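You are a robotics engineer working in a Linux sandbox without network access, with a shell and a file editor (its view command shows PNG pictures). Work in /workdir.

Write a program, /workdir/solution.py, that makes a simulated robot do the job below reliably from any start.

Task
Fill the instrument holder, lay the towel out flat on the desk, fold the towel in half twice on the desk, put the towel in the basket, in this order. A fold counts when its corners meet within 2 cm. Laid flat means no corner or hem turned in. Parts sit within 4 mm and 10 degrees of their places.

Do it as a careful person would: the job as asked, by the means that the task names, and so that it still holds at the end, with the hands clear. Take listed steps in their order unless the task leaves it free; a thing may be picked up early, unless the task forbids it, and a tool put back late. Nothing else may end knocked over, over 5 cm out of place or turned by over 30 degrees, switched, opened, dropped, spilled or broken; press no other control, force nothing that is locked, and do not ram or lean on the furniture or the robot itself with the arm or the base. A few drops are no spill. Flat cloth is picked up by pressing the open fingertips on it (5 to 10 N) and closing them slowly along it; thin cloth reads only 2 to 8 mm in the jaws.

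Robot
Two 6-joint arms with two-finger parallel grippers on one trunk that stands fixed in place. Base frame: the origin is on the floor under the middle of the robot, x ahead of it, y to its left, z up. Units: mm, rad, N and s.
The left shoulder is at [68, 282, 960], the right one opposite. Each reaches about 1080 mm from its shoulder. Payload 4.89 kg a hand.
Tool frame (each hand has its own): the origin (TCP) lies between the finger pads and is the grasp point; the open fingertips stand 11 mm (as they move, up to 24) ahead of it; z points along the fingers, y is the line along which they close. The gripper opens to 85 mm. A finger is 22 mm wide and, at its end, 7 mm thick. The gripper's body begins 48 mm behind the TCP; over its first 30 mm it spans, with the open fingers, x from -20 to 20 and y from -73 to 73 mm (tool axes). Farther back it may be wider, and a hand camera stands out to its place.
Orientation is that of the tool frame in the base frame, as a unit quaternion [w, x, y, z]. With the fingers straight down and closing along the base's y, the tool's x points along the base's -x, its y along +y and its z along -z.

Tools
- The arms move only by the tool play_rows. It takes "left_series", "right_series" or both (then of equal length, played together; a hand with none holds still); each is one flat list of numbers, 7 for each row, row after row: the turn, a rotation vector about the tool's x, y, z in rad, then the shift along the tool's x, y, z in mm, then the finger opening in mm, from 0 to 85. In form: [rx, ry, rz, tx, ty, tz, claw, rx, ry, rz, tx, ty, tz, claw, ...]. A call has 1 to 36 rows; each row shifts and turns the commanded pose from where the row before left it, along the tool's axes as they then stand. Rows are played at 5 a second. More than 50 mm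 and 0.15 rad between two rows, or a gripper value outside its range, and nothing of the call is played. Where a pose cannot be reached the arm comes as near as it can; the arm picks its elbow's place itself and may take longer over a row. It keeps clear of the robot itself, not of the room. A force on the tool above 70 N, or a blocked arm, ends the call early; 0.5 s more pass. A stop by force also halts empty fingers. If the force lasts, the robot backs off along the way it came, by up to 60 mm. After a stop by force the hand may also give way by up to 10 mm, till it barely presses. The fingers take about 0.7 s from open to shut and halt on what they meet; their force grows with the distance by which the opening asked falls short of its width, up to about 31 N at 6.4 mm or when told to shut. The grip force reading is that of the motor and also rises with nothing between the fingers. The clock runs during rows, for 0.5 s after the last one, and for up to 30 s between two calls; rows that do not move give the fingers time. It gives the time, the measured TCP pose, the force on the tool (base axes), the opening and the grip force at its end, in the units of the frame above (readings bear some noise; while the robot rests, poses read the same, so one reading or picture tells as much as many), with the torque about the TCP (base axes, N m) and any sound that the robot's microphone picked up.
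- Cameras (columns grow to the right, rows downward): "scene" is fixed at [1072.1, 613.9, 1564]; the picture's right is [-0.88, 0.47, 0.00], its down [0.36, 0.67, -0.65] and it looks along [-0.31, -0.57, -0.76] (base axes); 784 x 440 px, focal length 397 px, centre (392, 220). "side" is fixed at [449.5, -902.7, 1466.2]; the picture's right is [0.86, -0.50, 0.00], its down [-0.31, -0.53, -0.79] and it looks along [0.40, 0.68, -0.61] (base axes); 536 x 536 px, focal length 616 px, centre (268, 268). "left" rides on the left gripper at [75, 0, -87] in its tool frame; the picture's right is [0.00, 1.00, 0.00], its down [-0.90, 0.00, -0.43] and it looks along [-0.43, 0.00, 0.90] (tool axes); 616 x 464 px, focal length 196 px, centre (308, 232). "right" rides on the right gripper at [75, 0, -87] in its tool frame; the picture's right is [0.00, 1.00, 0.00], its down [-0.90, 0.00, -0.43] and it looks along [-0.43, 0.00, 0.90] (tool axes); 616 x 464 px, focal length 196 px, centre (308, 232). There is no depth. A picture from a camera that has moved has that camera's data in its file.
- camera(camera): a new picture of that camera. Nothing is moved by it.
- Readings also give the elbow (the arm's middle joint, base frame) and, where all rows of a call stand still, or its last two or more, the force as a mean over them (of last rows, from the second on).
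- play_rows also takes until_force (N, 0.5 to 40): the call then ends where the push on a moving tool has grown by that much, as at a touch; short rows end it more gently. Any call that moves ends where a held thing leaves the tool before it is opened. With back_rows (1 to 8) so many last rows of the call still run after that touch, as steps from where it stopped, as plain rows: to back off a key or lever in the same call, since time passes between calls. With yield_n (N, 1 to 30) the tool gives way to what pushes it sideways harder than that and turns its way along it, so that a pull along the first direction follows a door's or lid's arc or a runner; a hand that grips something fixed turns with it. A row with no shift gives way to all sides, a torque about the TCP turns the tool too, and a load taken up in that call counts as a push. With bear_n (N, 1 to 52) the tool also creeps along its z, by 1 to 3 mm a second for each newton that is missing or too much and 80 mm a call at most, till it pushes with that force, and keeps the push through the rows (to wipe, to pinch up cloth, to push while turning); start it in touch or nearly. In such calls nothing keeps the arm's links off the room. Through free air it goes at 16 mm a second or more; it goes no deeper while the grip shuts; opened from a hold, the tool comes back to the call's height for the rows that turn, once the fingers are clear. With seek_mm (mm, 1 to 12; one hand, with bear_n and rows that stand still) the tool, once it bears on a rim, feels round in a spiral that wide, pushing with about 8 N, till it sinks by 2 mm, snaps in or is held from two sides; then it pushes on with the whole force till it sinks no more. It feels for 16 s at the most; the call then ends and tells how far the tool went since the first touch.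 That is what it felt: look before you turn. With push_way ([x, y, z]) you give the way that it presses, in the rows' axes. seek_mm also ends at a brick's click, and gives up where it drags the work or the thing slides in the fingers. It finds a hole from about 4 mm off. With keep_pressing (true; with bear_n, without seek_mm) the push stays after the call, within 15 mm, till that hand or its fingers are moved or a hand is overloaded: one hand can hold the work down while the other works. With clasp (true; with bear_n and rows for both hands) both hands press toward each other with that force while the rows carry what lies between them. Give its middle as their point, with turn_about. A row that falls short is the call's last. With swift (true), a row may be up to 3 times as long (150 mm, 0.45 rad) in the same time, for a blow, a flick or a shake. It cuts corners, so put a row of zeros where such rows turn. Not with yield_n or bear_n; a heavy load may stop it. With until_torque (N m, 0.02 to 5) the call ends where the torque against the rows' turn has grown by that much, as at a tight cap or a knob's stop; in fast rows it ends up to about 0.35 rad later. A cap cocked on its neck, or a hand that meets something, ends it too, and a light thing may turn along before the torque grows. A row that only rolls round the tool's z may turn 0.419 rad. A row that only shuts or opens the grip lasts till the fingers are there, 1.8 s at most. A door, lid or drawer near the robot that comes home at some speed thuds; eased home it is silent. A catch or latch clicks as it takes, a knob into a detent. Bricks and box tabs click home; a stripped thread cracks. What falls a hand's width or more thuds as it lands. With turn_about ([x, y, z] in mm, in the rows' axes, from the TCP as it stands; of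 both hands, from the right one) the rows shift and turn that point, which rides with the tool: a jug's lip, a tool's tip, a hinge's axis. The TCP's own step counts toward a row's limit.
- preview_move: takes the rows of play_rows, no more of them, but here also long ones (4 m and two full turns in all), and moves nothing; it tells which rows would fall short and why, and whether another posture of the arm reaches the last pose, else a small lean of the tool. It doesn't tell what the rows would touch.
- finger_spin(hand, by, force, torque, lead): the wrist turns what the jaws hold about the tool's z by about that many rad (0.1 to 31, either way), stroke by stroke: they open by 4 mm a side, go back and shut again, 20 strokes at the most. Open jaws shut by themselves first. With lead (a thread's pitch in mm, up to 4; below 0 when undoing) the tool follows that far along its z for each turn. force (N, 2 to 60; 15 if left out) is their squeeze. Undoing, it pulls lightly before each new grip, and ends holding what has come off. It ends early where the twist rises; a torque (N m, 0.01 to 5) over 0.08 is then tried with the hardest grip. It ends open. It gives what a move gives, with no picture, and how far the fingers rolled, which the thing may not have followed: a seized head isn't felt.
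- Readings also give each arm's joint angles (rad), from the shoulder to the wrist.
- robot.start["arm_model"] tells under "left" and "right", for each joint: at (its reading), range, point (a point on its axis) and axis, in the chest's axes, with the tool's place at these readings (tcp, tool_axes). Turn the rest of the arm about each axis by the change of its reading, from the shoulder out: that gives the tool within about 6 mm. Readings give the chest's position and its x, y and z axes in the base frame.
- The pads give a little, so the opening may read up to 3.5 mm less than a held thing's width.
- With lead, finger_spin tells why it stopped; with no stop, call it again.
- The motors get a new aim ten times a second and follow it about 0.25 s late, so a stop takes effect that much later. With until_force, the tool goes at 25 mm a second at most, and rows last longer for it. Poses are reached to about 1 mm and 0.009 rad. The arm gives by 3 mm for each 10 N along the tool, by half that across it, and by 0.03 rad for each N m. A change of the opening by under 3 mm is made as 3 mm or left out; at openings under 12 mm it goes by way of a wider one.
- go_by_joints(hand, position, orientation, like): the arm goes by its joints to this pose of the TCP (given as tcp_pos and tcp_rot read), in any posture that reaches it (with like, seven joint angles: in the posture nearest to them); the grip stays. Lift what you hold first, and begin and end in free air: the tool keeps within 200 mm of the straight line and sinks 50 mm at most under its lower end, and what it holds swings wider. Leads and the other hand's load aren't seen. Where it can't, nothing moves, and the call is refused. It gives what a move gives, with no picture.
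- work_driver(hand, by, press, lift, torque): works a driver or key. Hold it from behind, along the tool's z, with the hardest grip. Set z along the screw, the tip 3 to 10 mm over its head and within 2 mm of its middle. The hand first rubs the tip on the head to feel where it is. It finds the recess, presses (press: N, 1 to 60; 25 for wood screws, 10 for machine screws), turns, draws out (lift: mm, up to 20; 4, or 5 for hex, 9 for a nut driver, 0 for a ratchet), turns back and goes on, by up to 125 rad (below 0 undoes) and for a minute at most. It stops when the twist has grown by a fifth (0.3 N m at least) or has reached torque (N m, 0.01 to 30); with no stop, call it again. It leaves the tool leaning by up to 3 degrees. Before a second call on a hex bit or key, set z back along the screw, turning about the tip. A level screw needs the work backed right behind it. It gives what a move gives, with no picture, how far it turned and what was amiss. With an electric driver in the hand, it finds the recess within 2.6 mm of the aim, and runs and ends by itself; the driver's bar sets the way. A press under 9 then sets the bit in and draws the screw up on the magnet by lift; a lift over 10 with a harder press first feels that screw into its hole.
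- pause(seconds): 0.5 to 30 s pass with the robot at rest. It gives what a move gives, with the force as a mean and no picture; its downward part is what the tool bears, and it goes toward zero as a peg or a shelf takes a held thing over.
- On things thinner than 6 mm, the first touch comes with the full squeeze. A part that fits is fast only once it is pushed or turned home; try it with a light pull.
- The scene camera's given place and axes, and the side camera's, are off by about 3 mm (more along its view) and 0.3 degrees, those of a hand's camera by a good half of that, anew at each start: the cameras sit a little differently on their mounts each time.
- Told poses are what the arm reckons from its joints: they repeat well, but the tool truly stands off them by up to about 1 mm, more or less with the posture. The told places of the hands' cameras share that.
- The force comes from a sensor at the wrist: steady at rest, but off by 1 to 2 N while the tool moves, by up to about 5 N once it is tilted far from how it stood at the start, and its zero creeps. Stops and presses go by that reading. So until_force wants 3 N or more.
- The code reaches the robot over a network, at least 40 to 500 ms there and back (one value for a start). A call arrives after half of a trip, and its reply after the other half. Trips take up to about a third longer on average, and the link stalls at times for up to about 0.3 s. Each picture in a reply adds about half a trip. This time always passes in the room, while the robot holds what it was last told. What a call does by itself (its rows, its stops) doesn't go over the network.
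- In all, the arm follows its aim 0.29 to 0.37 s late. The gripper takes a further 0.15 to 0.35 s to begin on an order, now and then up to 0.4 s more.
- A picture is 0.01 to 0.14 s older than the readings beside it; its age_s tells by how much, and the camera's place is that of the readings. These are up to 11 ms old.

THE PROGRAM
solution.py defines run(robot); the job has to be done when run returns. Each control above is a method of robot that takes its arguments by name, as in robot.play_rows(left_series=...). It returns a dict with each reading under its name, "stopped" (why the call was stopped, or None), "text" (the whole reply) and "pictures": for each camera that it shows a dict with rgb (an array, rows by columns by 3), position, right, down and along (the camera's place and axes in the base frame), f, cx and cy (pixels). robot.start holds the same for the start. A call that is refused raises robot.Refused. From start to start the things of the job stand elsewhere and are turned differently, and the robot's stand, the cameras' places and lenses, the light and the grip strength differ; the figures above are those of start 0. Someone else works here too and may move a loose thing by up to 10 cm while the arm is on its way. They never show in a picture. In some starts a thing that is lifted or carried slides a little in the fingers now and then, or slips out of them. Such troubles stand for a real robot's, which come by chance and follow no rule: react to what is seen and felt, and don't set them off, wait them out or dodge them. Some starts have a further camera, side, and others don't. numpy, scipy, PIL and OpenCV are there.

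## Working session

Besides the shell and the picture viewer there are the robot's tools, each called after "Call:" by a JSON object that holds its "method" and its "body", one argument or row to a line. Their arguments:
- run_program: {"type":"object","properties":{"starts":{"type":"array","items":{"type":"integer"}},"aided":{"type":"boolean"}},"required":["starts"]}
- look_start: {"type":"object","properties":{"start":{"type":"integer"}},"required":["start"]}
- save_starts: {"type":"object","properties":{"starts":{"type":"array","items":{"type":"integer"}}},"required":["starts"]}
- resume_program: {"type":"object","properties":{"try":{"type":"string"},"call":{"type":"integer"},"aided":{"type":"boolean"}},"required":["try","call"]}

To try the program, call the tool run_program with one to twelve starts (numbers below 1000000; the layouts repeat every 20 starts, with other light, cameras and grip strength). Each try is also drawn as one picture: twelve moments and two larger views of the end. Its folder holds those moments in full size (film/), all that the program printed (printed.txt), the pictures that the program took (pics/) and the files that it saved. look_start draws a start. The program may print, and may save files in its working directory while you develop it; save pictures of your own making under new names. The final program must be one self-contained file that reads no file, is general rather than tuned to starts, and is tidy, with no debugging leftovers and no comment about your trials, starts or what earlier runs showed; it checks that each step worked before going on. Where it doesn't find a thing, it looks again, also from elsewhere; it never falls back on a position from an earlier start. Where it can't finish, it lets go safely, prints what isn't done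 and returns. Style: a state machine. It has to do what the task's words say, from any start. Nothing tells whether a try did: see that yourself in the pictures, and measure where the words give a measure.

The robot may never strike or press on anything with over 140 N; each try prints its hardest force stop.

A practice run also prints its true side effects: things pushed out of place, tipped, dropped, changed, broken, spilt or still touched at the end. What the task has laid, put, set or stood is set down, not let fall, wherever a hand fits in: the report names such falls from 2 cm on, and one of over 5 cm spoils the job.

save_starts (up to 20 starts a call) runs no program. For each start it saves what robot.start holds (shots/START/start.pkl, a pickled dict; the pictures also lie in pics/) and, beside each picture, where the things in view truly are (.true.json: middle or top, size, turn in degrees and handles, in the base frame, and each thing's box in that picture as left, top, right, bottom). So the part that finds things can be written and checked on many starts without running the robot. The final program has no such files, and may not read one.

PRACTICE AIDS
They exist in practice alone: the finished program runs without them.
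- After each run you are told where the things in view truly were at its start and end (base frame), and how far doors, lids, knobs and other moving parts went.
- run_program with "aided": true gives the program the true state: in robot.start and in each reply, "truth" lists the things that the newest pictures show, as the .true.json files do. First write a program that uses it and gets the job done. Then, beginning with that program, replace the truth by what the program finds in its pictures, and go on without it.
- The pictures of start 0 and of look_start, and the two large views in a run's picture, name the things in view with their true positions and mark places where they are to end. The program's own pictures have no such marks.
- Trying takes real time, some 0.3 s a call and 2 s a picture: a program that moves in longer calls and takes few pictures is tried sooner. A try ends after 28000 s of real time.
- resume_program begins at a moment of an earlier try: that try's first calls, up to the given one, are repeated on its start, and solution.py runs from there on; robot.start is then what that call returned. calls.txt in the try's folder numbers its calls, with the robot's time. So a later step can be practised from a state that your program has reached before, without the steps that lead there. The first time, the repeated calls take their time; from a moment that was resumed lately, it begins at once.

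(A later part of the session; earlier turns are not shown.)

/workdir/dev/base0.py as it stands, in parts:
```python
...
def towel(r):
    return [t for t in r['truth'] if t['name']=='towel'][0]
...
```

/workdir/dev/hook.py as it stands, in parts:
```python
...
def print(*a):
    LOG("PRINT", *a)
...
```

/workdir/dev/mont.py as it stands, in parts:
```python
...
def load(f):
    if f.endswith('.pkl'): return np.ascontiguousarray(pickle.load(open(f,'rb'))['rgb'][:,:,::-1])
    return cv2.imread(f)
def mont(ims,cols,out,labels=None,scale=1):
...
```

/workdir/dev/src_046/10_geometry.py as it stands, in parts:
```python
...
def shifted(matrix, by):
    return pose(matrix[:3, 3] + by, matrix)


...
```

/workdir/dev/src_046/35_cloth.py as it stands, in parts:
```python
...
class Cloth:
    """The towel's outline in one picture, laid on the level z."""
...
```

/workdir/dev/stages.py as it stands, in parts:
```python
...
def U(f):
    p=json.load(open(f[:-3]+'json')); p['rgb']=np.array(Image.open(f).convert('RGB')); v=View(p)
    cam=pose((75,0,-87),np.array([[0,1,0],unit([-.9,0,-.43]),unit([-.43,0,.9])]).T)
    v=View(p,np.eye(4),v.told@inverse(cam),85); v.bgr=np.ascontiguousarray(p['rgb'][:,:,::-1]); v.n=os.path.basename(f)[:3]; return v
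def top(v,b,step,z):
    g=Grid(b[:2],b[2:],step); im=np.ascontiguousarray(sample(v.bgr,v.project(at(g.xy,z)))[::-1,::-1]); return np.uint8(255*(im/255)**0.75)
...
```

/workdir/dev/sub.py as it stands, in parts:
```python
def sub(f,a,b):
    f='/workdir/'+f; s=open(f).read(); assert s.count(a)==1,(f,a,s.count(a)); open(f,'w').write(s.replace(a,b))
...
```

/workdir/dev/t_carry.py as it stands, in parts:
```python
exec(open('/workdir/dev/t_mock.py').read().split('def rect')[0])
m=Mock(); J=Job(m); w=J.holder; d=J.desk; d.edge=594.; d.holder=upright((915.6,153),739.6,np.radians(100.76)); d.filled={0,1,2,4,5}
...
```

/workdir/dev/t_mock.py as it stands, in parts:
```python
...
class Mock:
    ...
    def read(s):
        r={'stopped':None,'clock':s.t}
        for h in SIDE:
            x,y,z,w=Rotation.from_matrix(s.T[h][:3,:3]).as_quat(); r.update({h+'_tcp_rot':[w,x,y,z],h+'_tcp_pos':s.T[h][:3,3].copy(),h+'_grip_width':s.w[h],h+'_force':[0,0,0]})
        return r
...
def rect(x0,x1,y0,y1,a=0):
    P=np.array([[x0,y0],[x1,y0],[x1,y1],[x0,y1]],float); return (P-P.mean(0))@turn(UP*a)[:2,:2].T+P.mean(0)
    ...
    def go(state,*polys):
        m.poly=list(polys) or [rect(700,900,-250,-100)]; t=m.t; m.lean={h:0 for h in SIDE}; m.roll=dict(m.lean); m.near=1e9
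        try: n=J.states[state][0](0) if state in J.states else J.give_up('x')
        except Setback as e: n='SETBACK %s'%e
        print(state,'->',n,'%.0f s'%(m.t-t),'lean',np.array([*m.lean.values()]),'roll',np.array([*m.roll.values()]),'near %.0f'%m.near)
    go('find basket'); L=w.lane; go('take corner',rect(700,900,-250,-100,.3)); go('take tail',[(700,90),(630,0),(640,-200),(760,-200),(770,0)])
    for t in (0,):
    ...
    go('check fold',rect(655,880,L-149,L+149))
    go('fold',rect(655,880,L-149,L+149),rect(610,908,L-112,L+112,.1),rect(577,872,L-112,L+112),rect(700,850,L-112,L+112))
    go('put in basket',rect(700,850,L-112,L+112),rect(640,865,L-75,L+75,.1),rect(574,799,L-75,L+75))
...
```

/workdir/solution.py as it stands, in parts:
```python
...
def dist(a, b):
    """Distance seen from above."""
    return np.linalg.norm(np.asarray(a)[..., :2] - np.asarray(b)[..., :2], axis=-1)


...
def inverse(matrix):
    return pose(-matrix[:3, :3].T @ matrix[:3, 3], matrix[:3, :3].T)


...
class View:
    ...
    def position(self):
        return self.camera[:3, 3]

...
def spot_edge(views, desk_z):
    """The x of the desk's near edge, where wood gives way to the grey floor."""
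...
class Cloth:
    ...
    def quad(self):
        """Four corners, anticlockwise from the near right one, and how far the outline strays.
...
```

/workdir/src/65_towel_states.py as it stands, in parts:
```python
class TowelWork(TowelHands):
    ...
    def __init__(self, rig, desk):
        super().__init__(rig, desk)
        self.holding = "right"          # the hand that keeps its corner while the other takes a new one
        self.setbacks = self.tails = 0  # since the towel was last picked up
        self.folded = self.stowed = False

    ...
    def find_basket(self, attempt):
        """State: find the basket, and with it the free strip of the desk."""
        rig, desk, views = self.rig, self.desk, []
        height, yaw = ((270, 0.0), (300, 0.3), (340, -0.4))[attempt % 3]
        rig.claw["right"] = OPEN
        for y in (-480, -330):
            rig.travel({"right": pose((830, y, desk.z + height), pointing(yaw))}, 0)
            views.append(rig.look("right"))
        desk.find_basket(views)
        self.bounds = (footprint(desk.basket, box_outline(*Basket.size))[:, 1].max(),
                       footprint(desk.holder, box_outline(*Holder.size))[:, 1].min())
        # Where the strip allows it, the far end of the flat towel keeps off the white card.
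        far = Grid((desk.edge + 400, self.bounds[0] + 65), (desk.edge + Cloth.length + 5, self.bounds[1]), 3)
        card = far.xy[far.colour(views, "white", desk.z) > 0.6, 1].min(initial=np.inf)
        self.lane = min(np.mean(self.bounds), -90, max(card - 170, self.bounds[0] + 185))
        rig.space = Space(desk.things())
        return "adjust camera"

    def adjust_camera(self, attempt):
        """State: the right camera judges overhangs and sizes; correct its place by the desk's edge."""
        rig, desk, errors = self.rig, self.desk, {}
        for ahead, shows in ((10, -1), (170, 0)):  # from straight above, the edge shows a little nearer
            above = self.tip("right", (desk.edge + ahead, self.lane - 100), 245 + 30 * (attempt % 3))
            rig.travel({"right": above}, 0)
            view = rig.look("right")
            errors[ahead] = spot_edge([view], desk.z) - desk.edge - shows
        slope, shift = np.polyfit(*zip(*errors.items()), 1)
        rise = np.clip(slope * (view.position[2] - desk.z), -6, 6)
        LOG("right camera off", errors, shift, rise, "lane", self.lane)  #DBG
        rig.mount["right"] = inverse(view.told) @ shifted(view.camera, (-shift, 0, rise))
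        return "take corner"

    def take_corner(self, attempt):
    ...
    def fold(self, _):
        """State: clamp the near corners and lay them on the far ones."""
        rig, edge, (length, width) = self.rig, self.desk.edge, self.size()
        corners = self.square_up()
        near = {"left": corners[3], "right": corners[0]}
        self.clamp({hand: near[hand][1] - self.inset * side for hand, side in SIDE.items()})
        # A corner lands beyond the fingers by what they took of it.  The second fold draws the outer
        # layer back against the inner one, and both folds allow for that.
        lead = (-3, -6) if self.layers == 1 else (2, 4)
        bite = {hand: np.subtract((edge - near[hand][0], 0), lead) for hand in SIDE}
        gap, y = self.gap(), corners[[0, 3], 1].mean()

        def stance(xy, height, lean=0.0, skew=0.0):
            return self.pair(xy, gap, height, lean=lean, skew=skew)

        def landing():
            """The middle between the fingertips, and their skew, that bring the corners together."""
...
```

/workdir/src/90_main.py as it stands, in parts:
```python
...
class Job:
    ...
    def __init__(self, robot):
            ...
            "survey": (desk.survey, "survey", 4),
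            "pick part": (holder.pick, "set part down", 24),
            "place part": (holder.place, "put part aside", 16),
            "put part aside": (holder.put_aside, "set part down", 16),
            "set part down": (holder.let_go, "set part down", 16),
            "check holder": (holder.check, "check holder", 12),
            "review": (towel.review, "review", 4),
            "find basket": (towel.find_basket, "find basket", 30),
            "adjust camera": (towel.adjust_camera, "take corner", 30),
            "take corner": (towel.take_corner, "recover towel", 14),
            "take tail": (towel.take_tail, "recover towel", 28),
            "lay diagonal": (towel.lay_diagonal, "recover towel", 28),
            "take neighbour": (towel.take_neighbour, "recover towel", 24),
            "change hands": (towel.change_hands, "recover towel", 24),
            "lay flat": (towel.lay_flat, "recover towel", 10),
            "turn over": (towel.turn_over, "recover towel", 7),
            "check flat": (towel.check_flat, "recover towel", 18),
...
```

View /workdir/v/a.png

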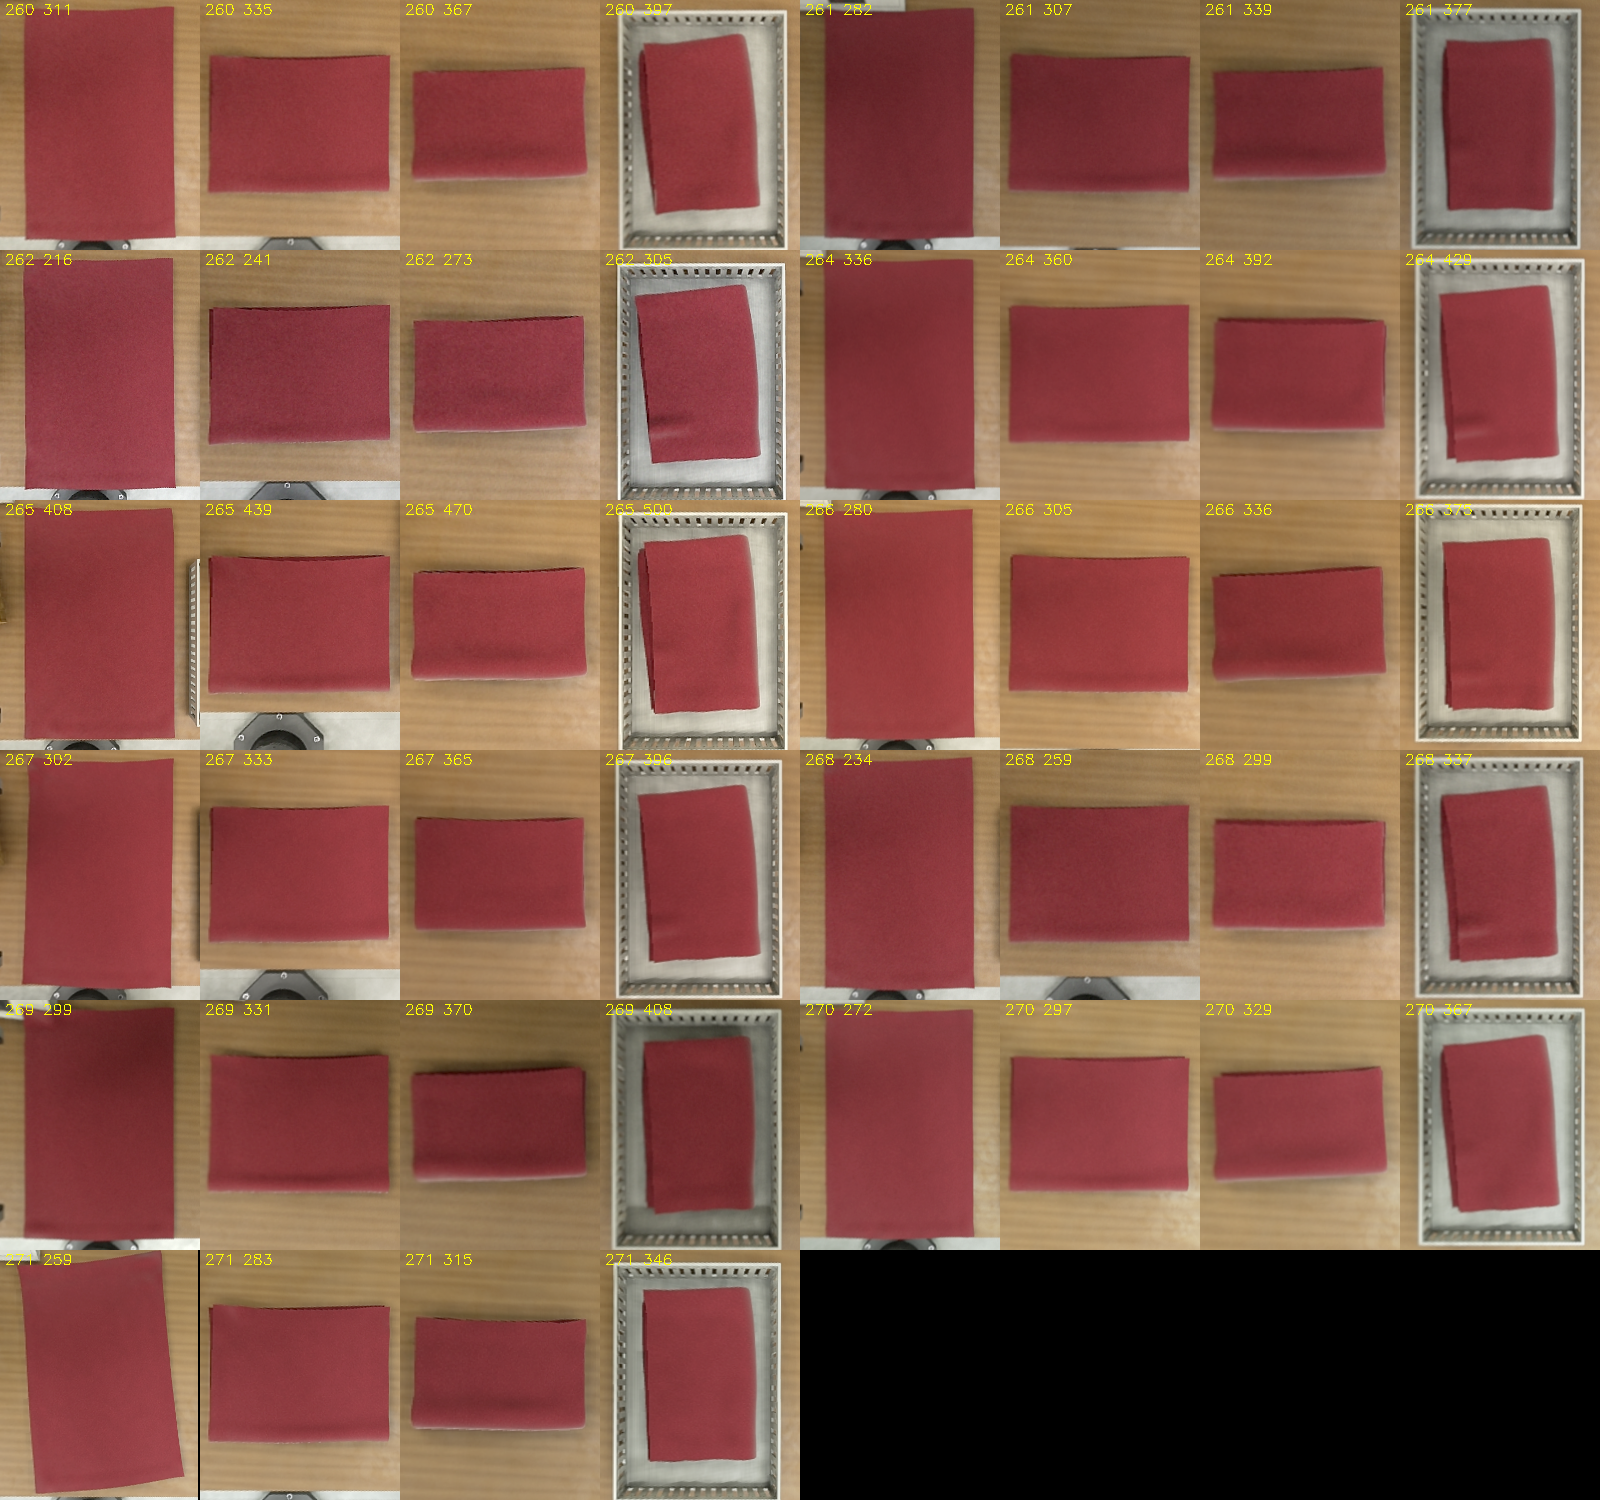

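```bash
cd /workdir/dev; cat > ed.py <<'E'
from sub import *
T='src/65_towel_states.py'
sub(T,"self.folded = self.stowed = False","self.adjusted = self.folded = self.stowed = False")
sub(T,'        return "adjust camera"','        return "take corner" if self.adjusted else "adjust camera"')
sub(T,"shifted(view.camera, (-shift, 0, rise))\n","shifted(view.camera, (-shift, 0, rise))\n        self.adjusted = True\n")
sub(T,"self.lane - 100), 245 + 30 * (attempt % 3))","self.lane - 100 - 60 * attempt), 245)")
sub('src/90_main.py','(towel.adjust_camera, "take corner", 30)','(towel.adjust_camera, "adjust camera", 4)')
sub('dev/t_mock.py',"go('find basket');","go('find basket'); go('adjust camera'); J.rig.mount['right']=np.eye(4);")
sub('dev/t_mock.py',"rect(577,872","rect(574,872")
E
python3 ed.py; cat > f2.py <<'E'
__name__='x'; exec(open('/workdir/dev/stages.py').read())
num=lambda f:int(os.path.basename(f).split('_')[0])
ims=[];lab=[]
for s,last in ((268,299),(269,370),(264,392),(267,365),(262,273),(271,315)):
    fs=[f for f in sorted(glob.glob('/workdir/runs/046_start%d/pics/*.png'%s),key=num) if num(f)<=last][-7:]
    for f in fs[:2]:
        v=U(f); m=Cloth(v,747).middle; ims.append(cv2.resize(top(v,(m[0]-175,m[1]-175,m[0]+175,m[1]+175),1.2,747),(290,290))); lab.append('%d %d'%(s,num(f)))
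    for f in fs[4:6]:
        v=U(f); ims.append(cv2.resize(np.uint8(255*(v.bgr[130:330,208:408]/255)**.6),(290,290),interpolation=cv2.INTER_CUBIC)); lab.append(os.path.basename(f))
    v=U(fs[6]); m=Cloth(v,753).middle; ims.append(cv2.resize(top(v,(m[0]-135,m[1]-135,m[0]+135,m[1]+135),.9,753),(290,290))); lab.append('')
mont(ims,5,'/workdir/v/a.png',lab)
E
python3 f2.py
```

```text
(no output)
```

View /workdir/v/a.png

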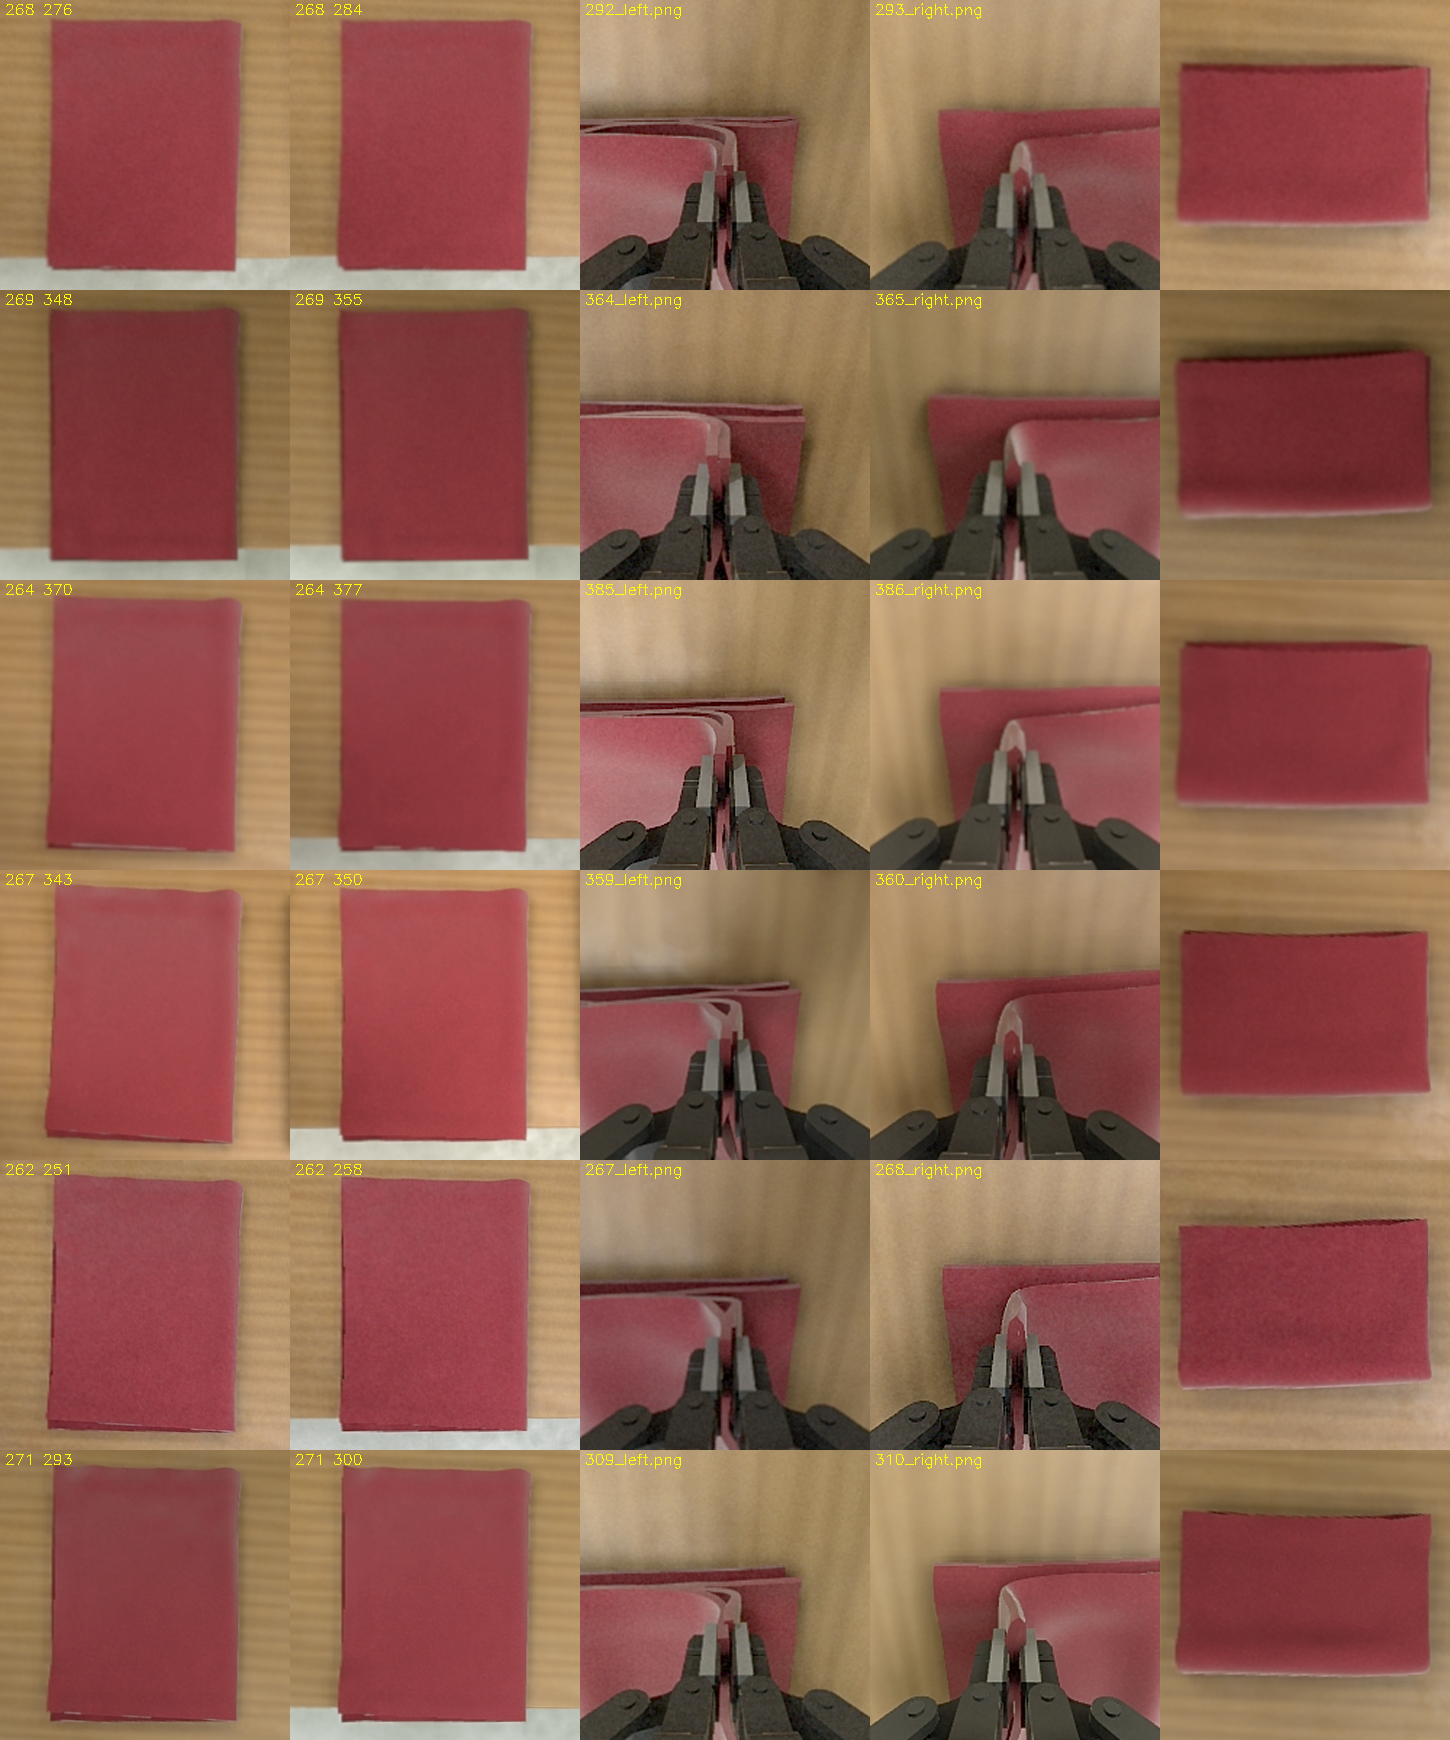

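```bash
cd /workdir/dev; cat > ed.py <<'E'
from sub import *
sub('src/65_towel_states.py',"lead = (-3, -6)","lead = (-3, -8)")
E
python3 ed.py; python3 build.py final; awk 'length>110' ../solution.py | head; python3 t_mock.py 2>&1 | cut -c1-70| head -19; sed -n '/def find_basket(self, attempt)/,/def take_corner/p;/def check_flat/,/def square_up/p' ../solution.py; cp ../solution.py solution_047.py; rm -rf src_047; cp -r ../src src_047
python3 - <<'E'
__name__='x'; exec(open('/workdir/dev/stages.py').read())
num=lambda f:int(os.path.basename(f).split('_')[0])
# the height correction, checked on stored pictures of the two starts with the largest scale error
for s,flat in ((247,257),(256,330),(244,229)):
    fr=sorted((f for f in glob.glob('/workdir/runs/044_start%d/pics/*right.png'%s) if num(f)),key=num)
    a=[f for f in fr if json.load(open(f[:-3]+'json'))['position'][0]<610][-1]; vs=[U(a),U(fr[2])]
    errors={v.position[0]-592.5:spot_edge([v],740)-592.5-sh for v,sh in zip(vs,(-1.5,0))}
    slope,shift=np.polyfit(*zip(*errors.items()),1); view=vs[1]; rise=np.clip(slope*(view.position[2]-740),-6,6)
    M=inverse(view.told)@shifted(view.camera,(-shift,0,rise)); v=U([f for f in fr if num(f)==flat][0]); o=[]
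    for m in (np.eye(4),M): v.camera=v.told@m; q=Cloth(v,744).quad()[0]; o.append(dist(q,np.roll(q,-1,0)).round())
    print(s,shift,rise,*o)
E
```

```text
1925 lines
find basket -> adjust camera 5 s lean [0 0] roll [0.   0.25] near 475
adjust camera -> take corner 6 s lean [0. 0.] roll [0.   1.56] near 45
take corner -> take tail 13 s lean [0. 0.] roll [1.37 2.59] near 176
take tail -> lay diagonal 29 s lean [0.  0.6] roll [1.65 2.58] near 14
lay diagonal -> take neighbour 25 s lean [0.  0.1] roll [1.34 1.8 ] ne
take neighbour -> lay flat 13 s lean [0.   0.08] roll [0.   1.64] near
lay flat -> check flat 23 s lean [0.5  0.08] roll [1.32 0.88] near 81
check flat -> fold 17 s lean [0.6  0.18] roll [1.37 1.6 ] near 80
turn over -> check flat 43 s lean [1.05 1.05] roll [1.37 1.68] near 69
fold -> check fold 35 s lean [1.05 1.05] roll [1.37 1.64] near 94
check fold -> fold 3 s lean [0.14 0.  ] roll [1.37 1.61] near 108
fold -> check fold 49 s lean [1.05 1.05] roll [1.93 2.34] near 24
put in basket -> check basket 61 s lean [0.25 1.05] roll [1.94 2.35] n
check basket -> check holder 2 s lean [0.   0.48] roll [0.   1.84] nea
Gave up at 'x'. Not done: fill the holder; lay the towel flat and fold
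give up -> None 15 s lean [0 0] roll [1.37 0.  ] near 416
recover towel -> take tail 3 s lean [0 0] roll [1.37 0.  ] near 416
set towel down -> find basket 22 s lean [0.  0.1] roll [1.65 1.72] nea
home 7.000000000000002
    def find_basket(self, attempt):
        """State: find the basket, and with it the free strip of the desk."""
        rig, desk, views = self.rig, self.desk, []
        height, yaw = ((270, 0.0), (300, 0.3), (340, -0.4))[attempt % 3]
        rig.claw["right"] = OPEN
        for y in (-480, -330):
            rig.travel({"right": pose((830, y, desk.z + height), pointing(yaw))}, 0)
            views.append(rig.look("right"))
        desk.find_basket(views)
        self.bounds = (footprint(desk.basket, box_outline(*Basket.size))[:, 1].max(),
                       footprint(desk.holder, box_outline(*Holder.size))[:, 1].min())
        # Where the strip allows it, the far end of the flat towel keeps off the white card.
        far = Grid((desk.edge + 400, self.bounds[0] + 65), (desk.edge + Cloth.length + 5, self.bounds[1]), 3)
        card = far.xy[far.colour(views, "white", desk.z) > 0.6, 1].min(initial=np.inf)
        self.lane = min(np.mean(self.bounds), -90, max(card - 170, self.bounds[0] + 185))
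        rig.space = Space(desk.things())
        return "take corner" if self.adjusted else "adjust camera"

    def adjust_camera(self, attempt):
        """State: the right camera judges overhangs and sizes; correct its place by the desk's edge."""
        rig, desk, errors = self.rig, self.desk, {}
        for ahead, shows in ((10, -1), (170, 0)):  # from straight above, the edge shows a little nearer
            above = self.tip("right", (desk.edge + ahead, self.lane - 100 - 60 * attempt), 245)
            rig.travel({"right": above}, 0)
            view = rig.look("right")
            errors[ahead] = spot_edge([view], desk.z) - desk.edge - shows
        slope, shift = np.polyfit(*zip(*errors.items()), 1)
        rise = np.clip(slope * (view.position[2] - desk.z), -6, 6)
        rig.mount["right"] = inverse(view.told) @ shifted(view.camera, (-shift, 0, rise))
        self.adjusted = True
        return "take corner"

    def take_corner(self, attempt):
    def check_flat(self, _):
        """State: slide the towel wholly onto the desk and see that it lies as a full rectangle."""
        edge = self.desk.edge
        for _ in range(5):
            cloth = self.overview()
            corners, missing, stray = cloth.quad()
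            short = 2 * self.size() - dist(corners, np.roll(corners, -1, 0))
            nearest = corners[:, 0].min() - edge
            full_length = nearest > -4 and short[[0, 2]].max() < 12
            if full_length and short.max() < 16 and missing.max() < 8 and stray < 13:
                return "fold"
            if short[3] > 70 or cloth.area < 0.6 * Cloth.length * Cloth.width:
                break
            if full_length or nearest > 1:  # nothing hangs over the edge
                if abs(short[3]) < 30 and missing[[0, 3]].max() < 14:
                    return "turn over"
                break
            far, along = corners[1:3].mean(0), unit(corners[1:3].sum(0) - corners[[0, 3]].sum(0))
            shift = np.clip(edge + Cloth.length + 8 - far[0], 10, 70)
            reach = min(self.farthest(y + 110, 0.5) for y in (far[1], -abs(far[1]), self.lane))
            middle = far - along * max(far[0] + shift - reach, 40)
            self.slide([middle + 110 * side * across(along) for side in (1, -1)],
                       np.array([shift, self.lane - middle[1]]), -heading(along))
        raise Setback("the towel does not lie flat")

    def square_up(self):
247 0.09554403874769912 6.0 [453. 289. 449. 293.] [460. 294. 456. 298.]
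256 2.12244830954859 5.03401949267874 [451. 290. 450. 291.] [457. 295. 457. 295.]
244 -2.732784903683736 -1.0572206276360494 [459. 300. 461. 298.] [458. 299. 460. 297.]
```

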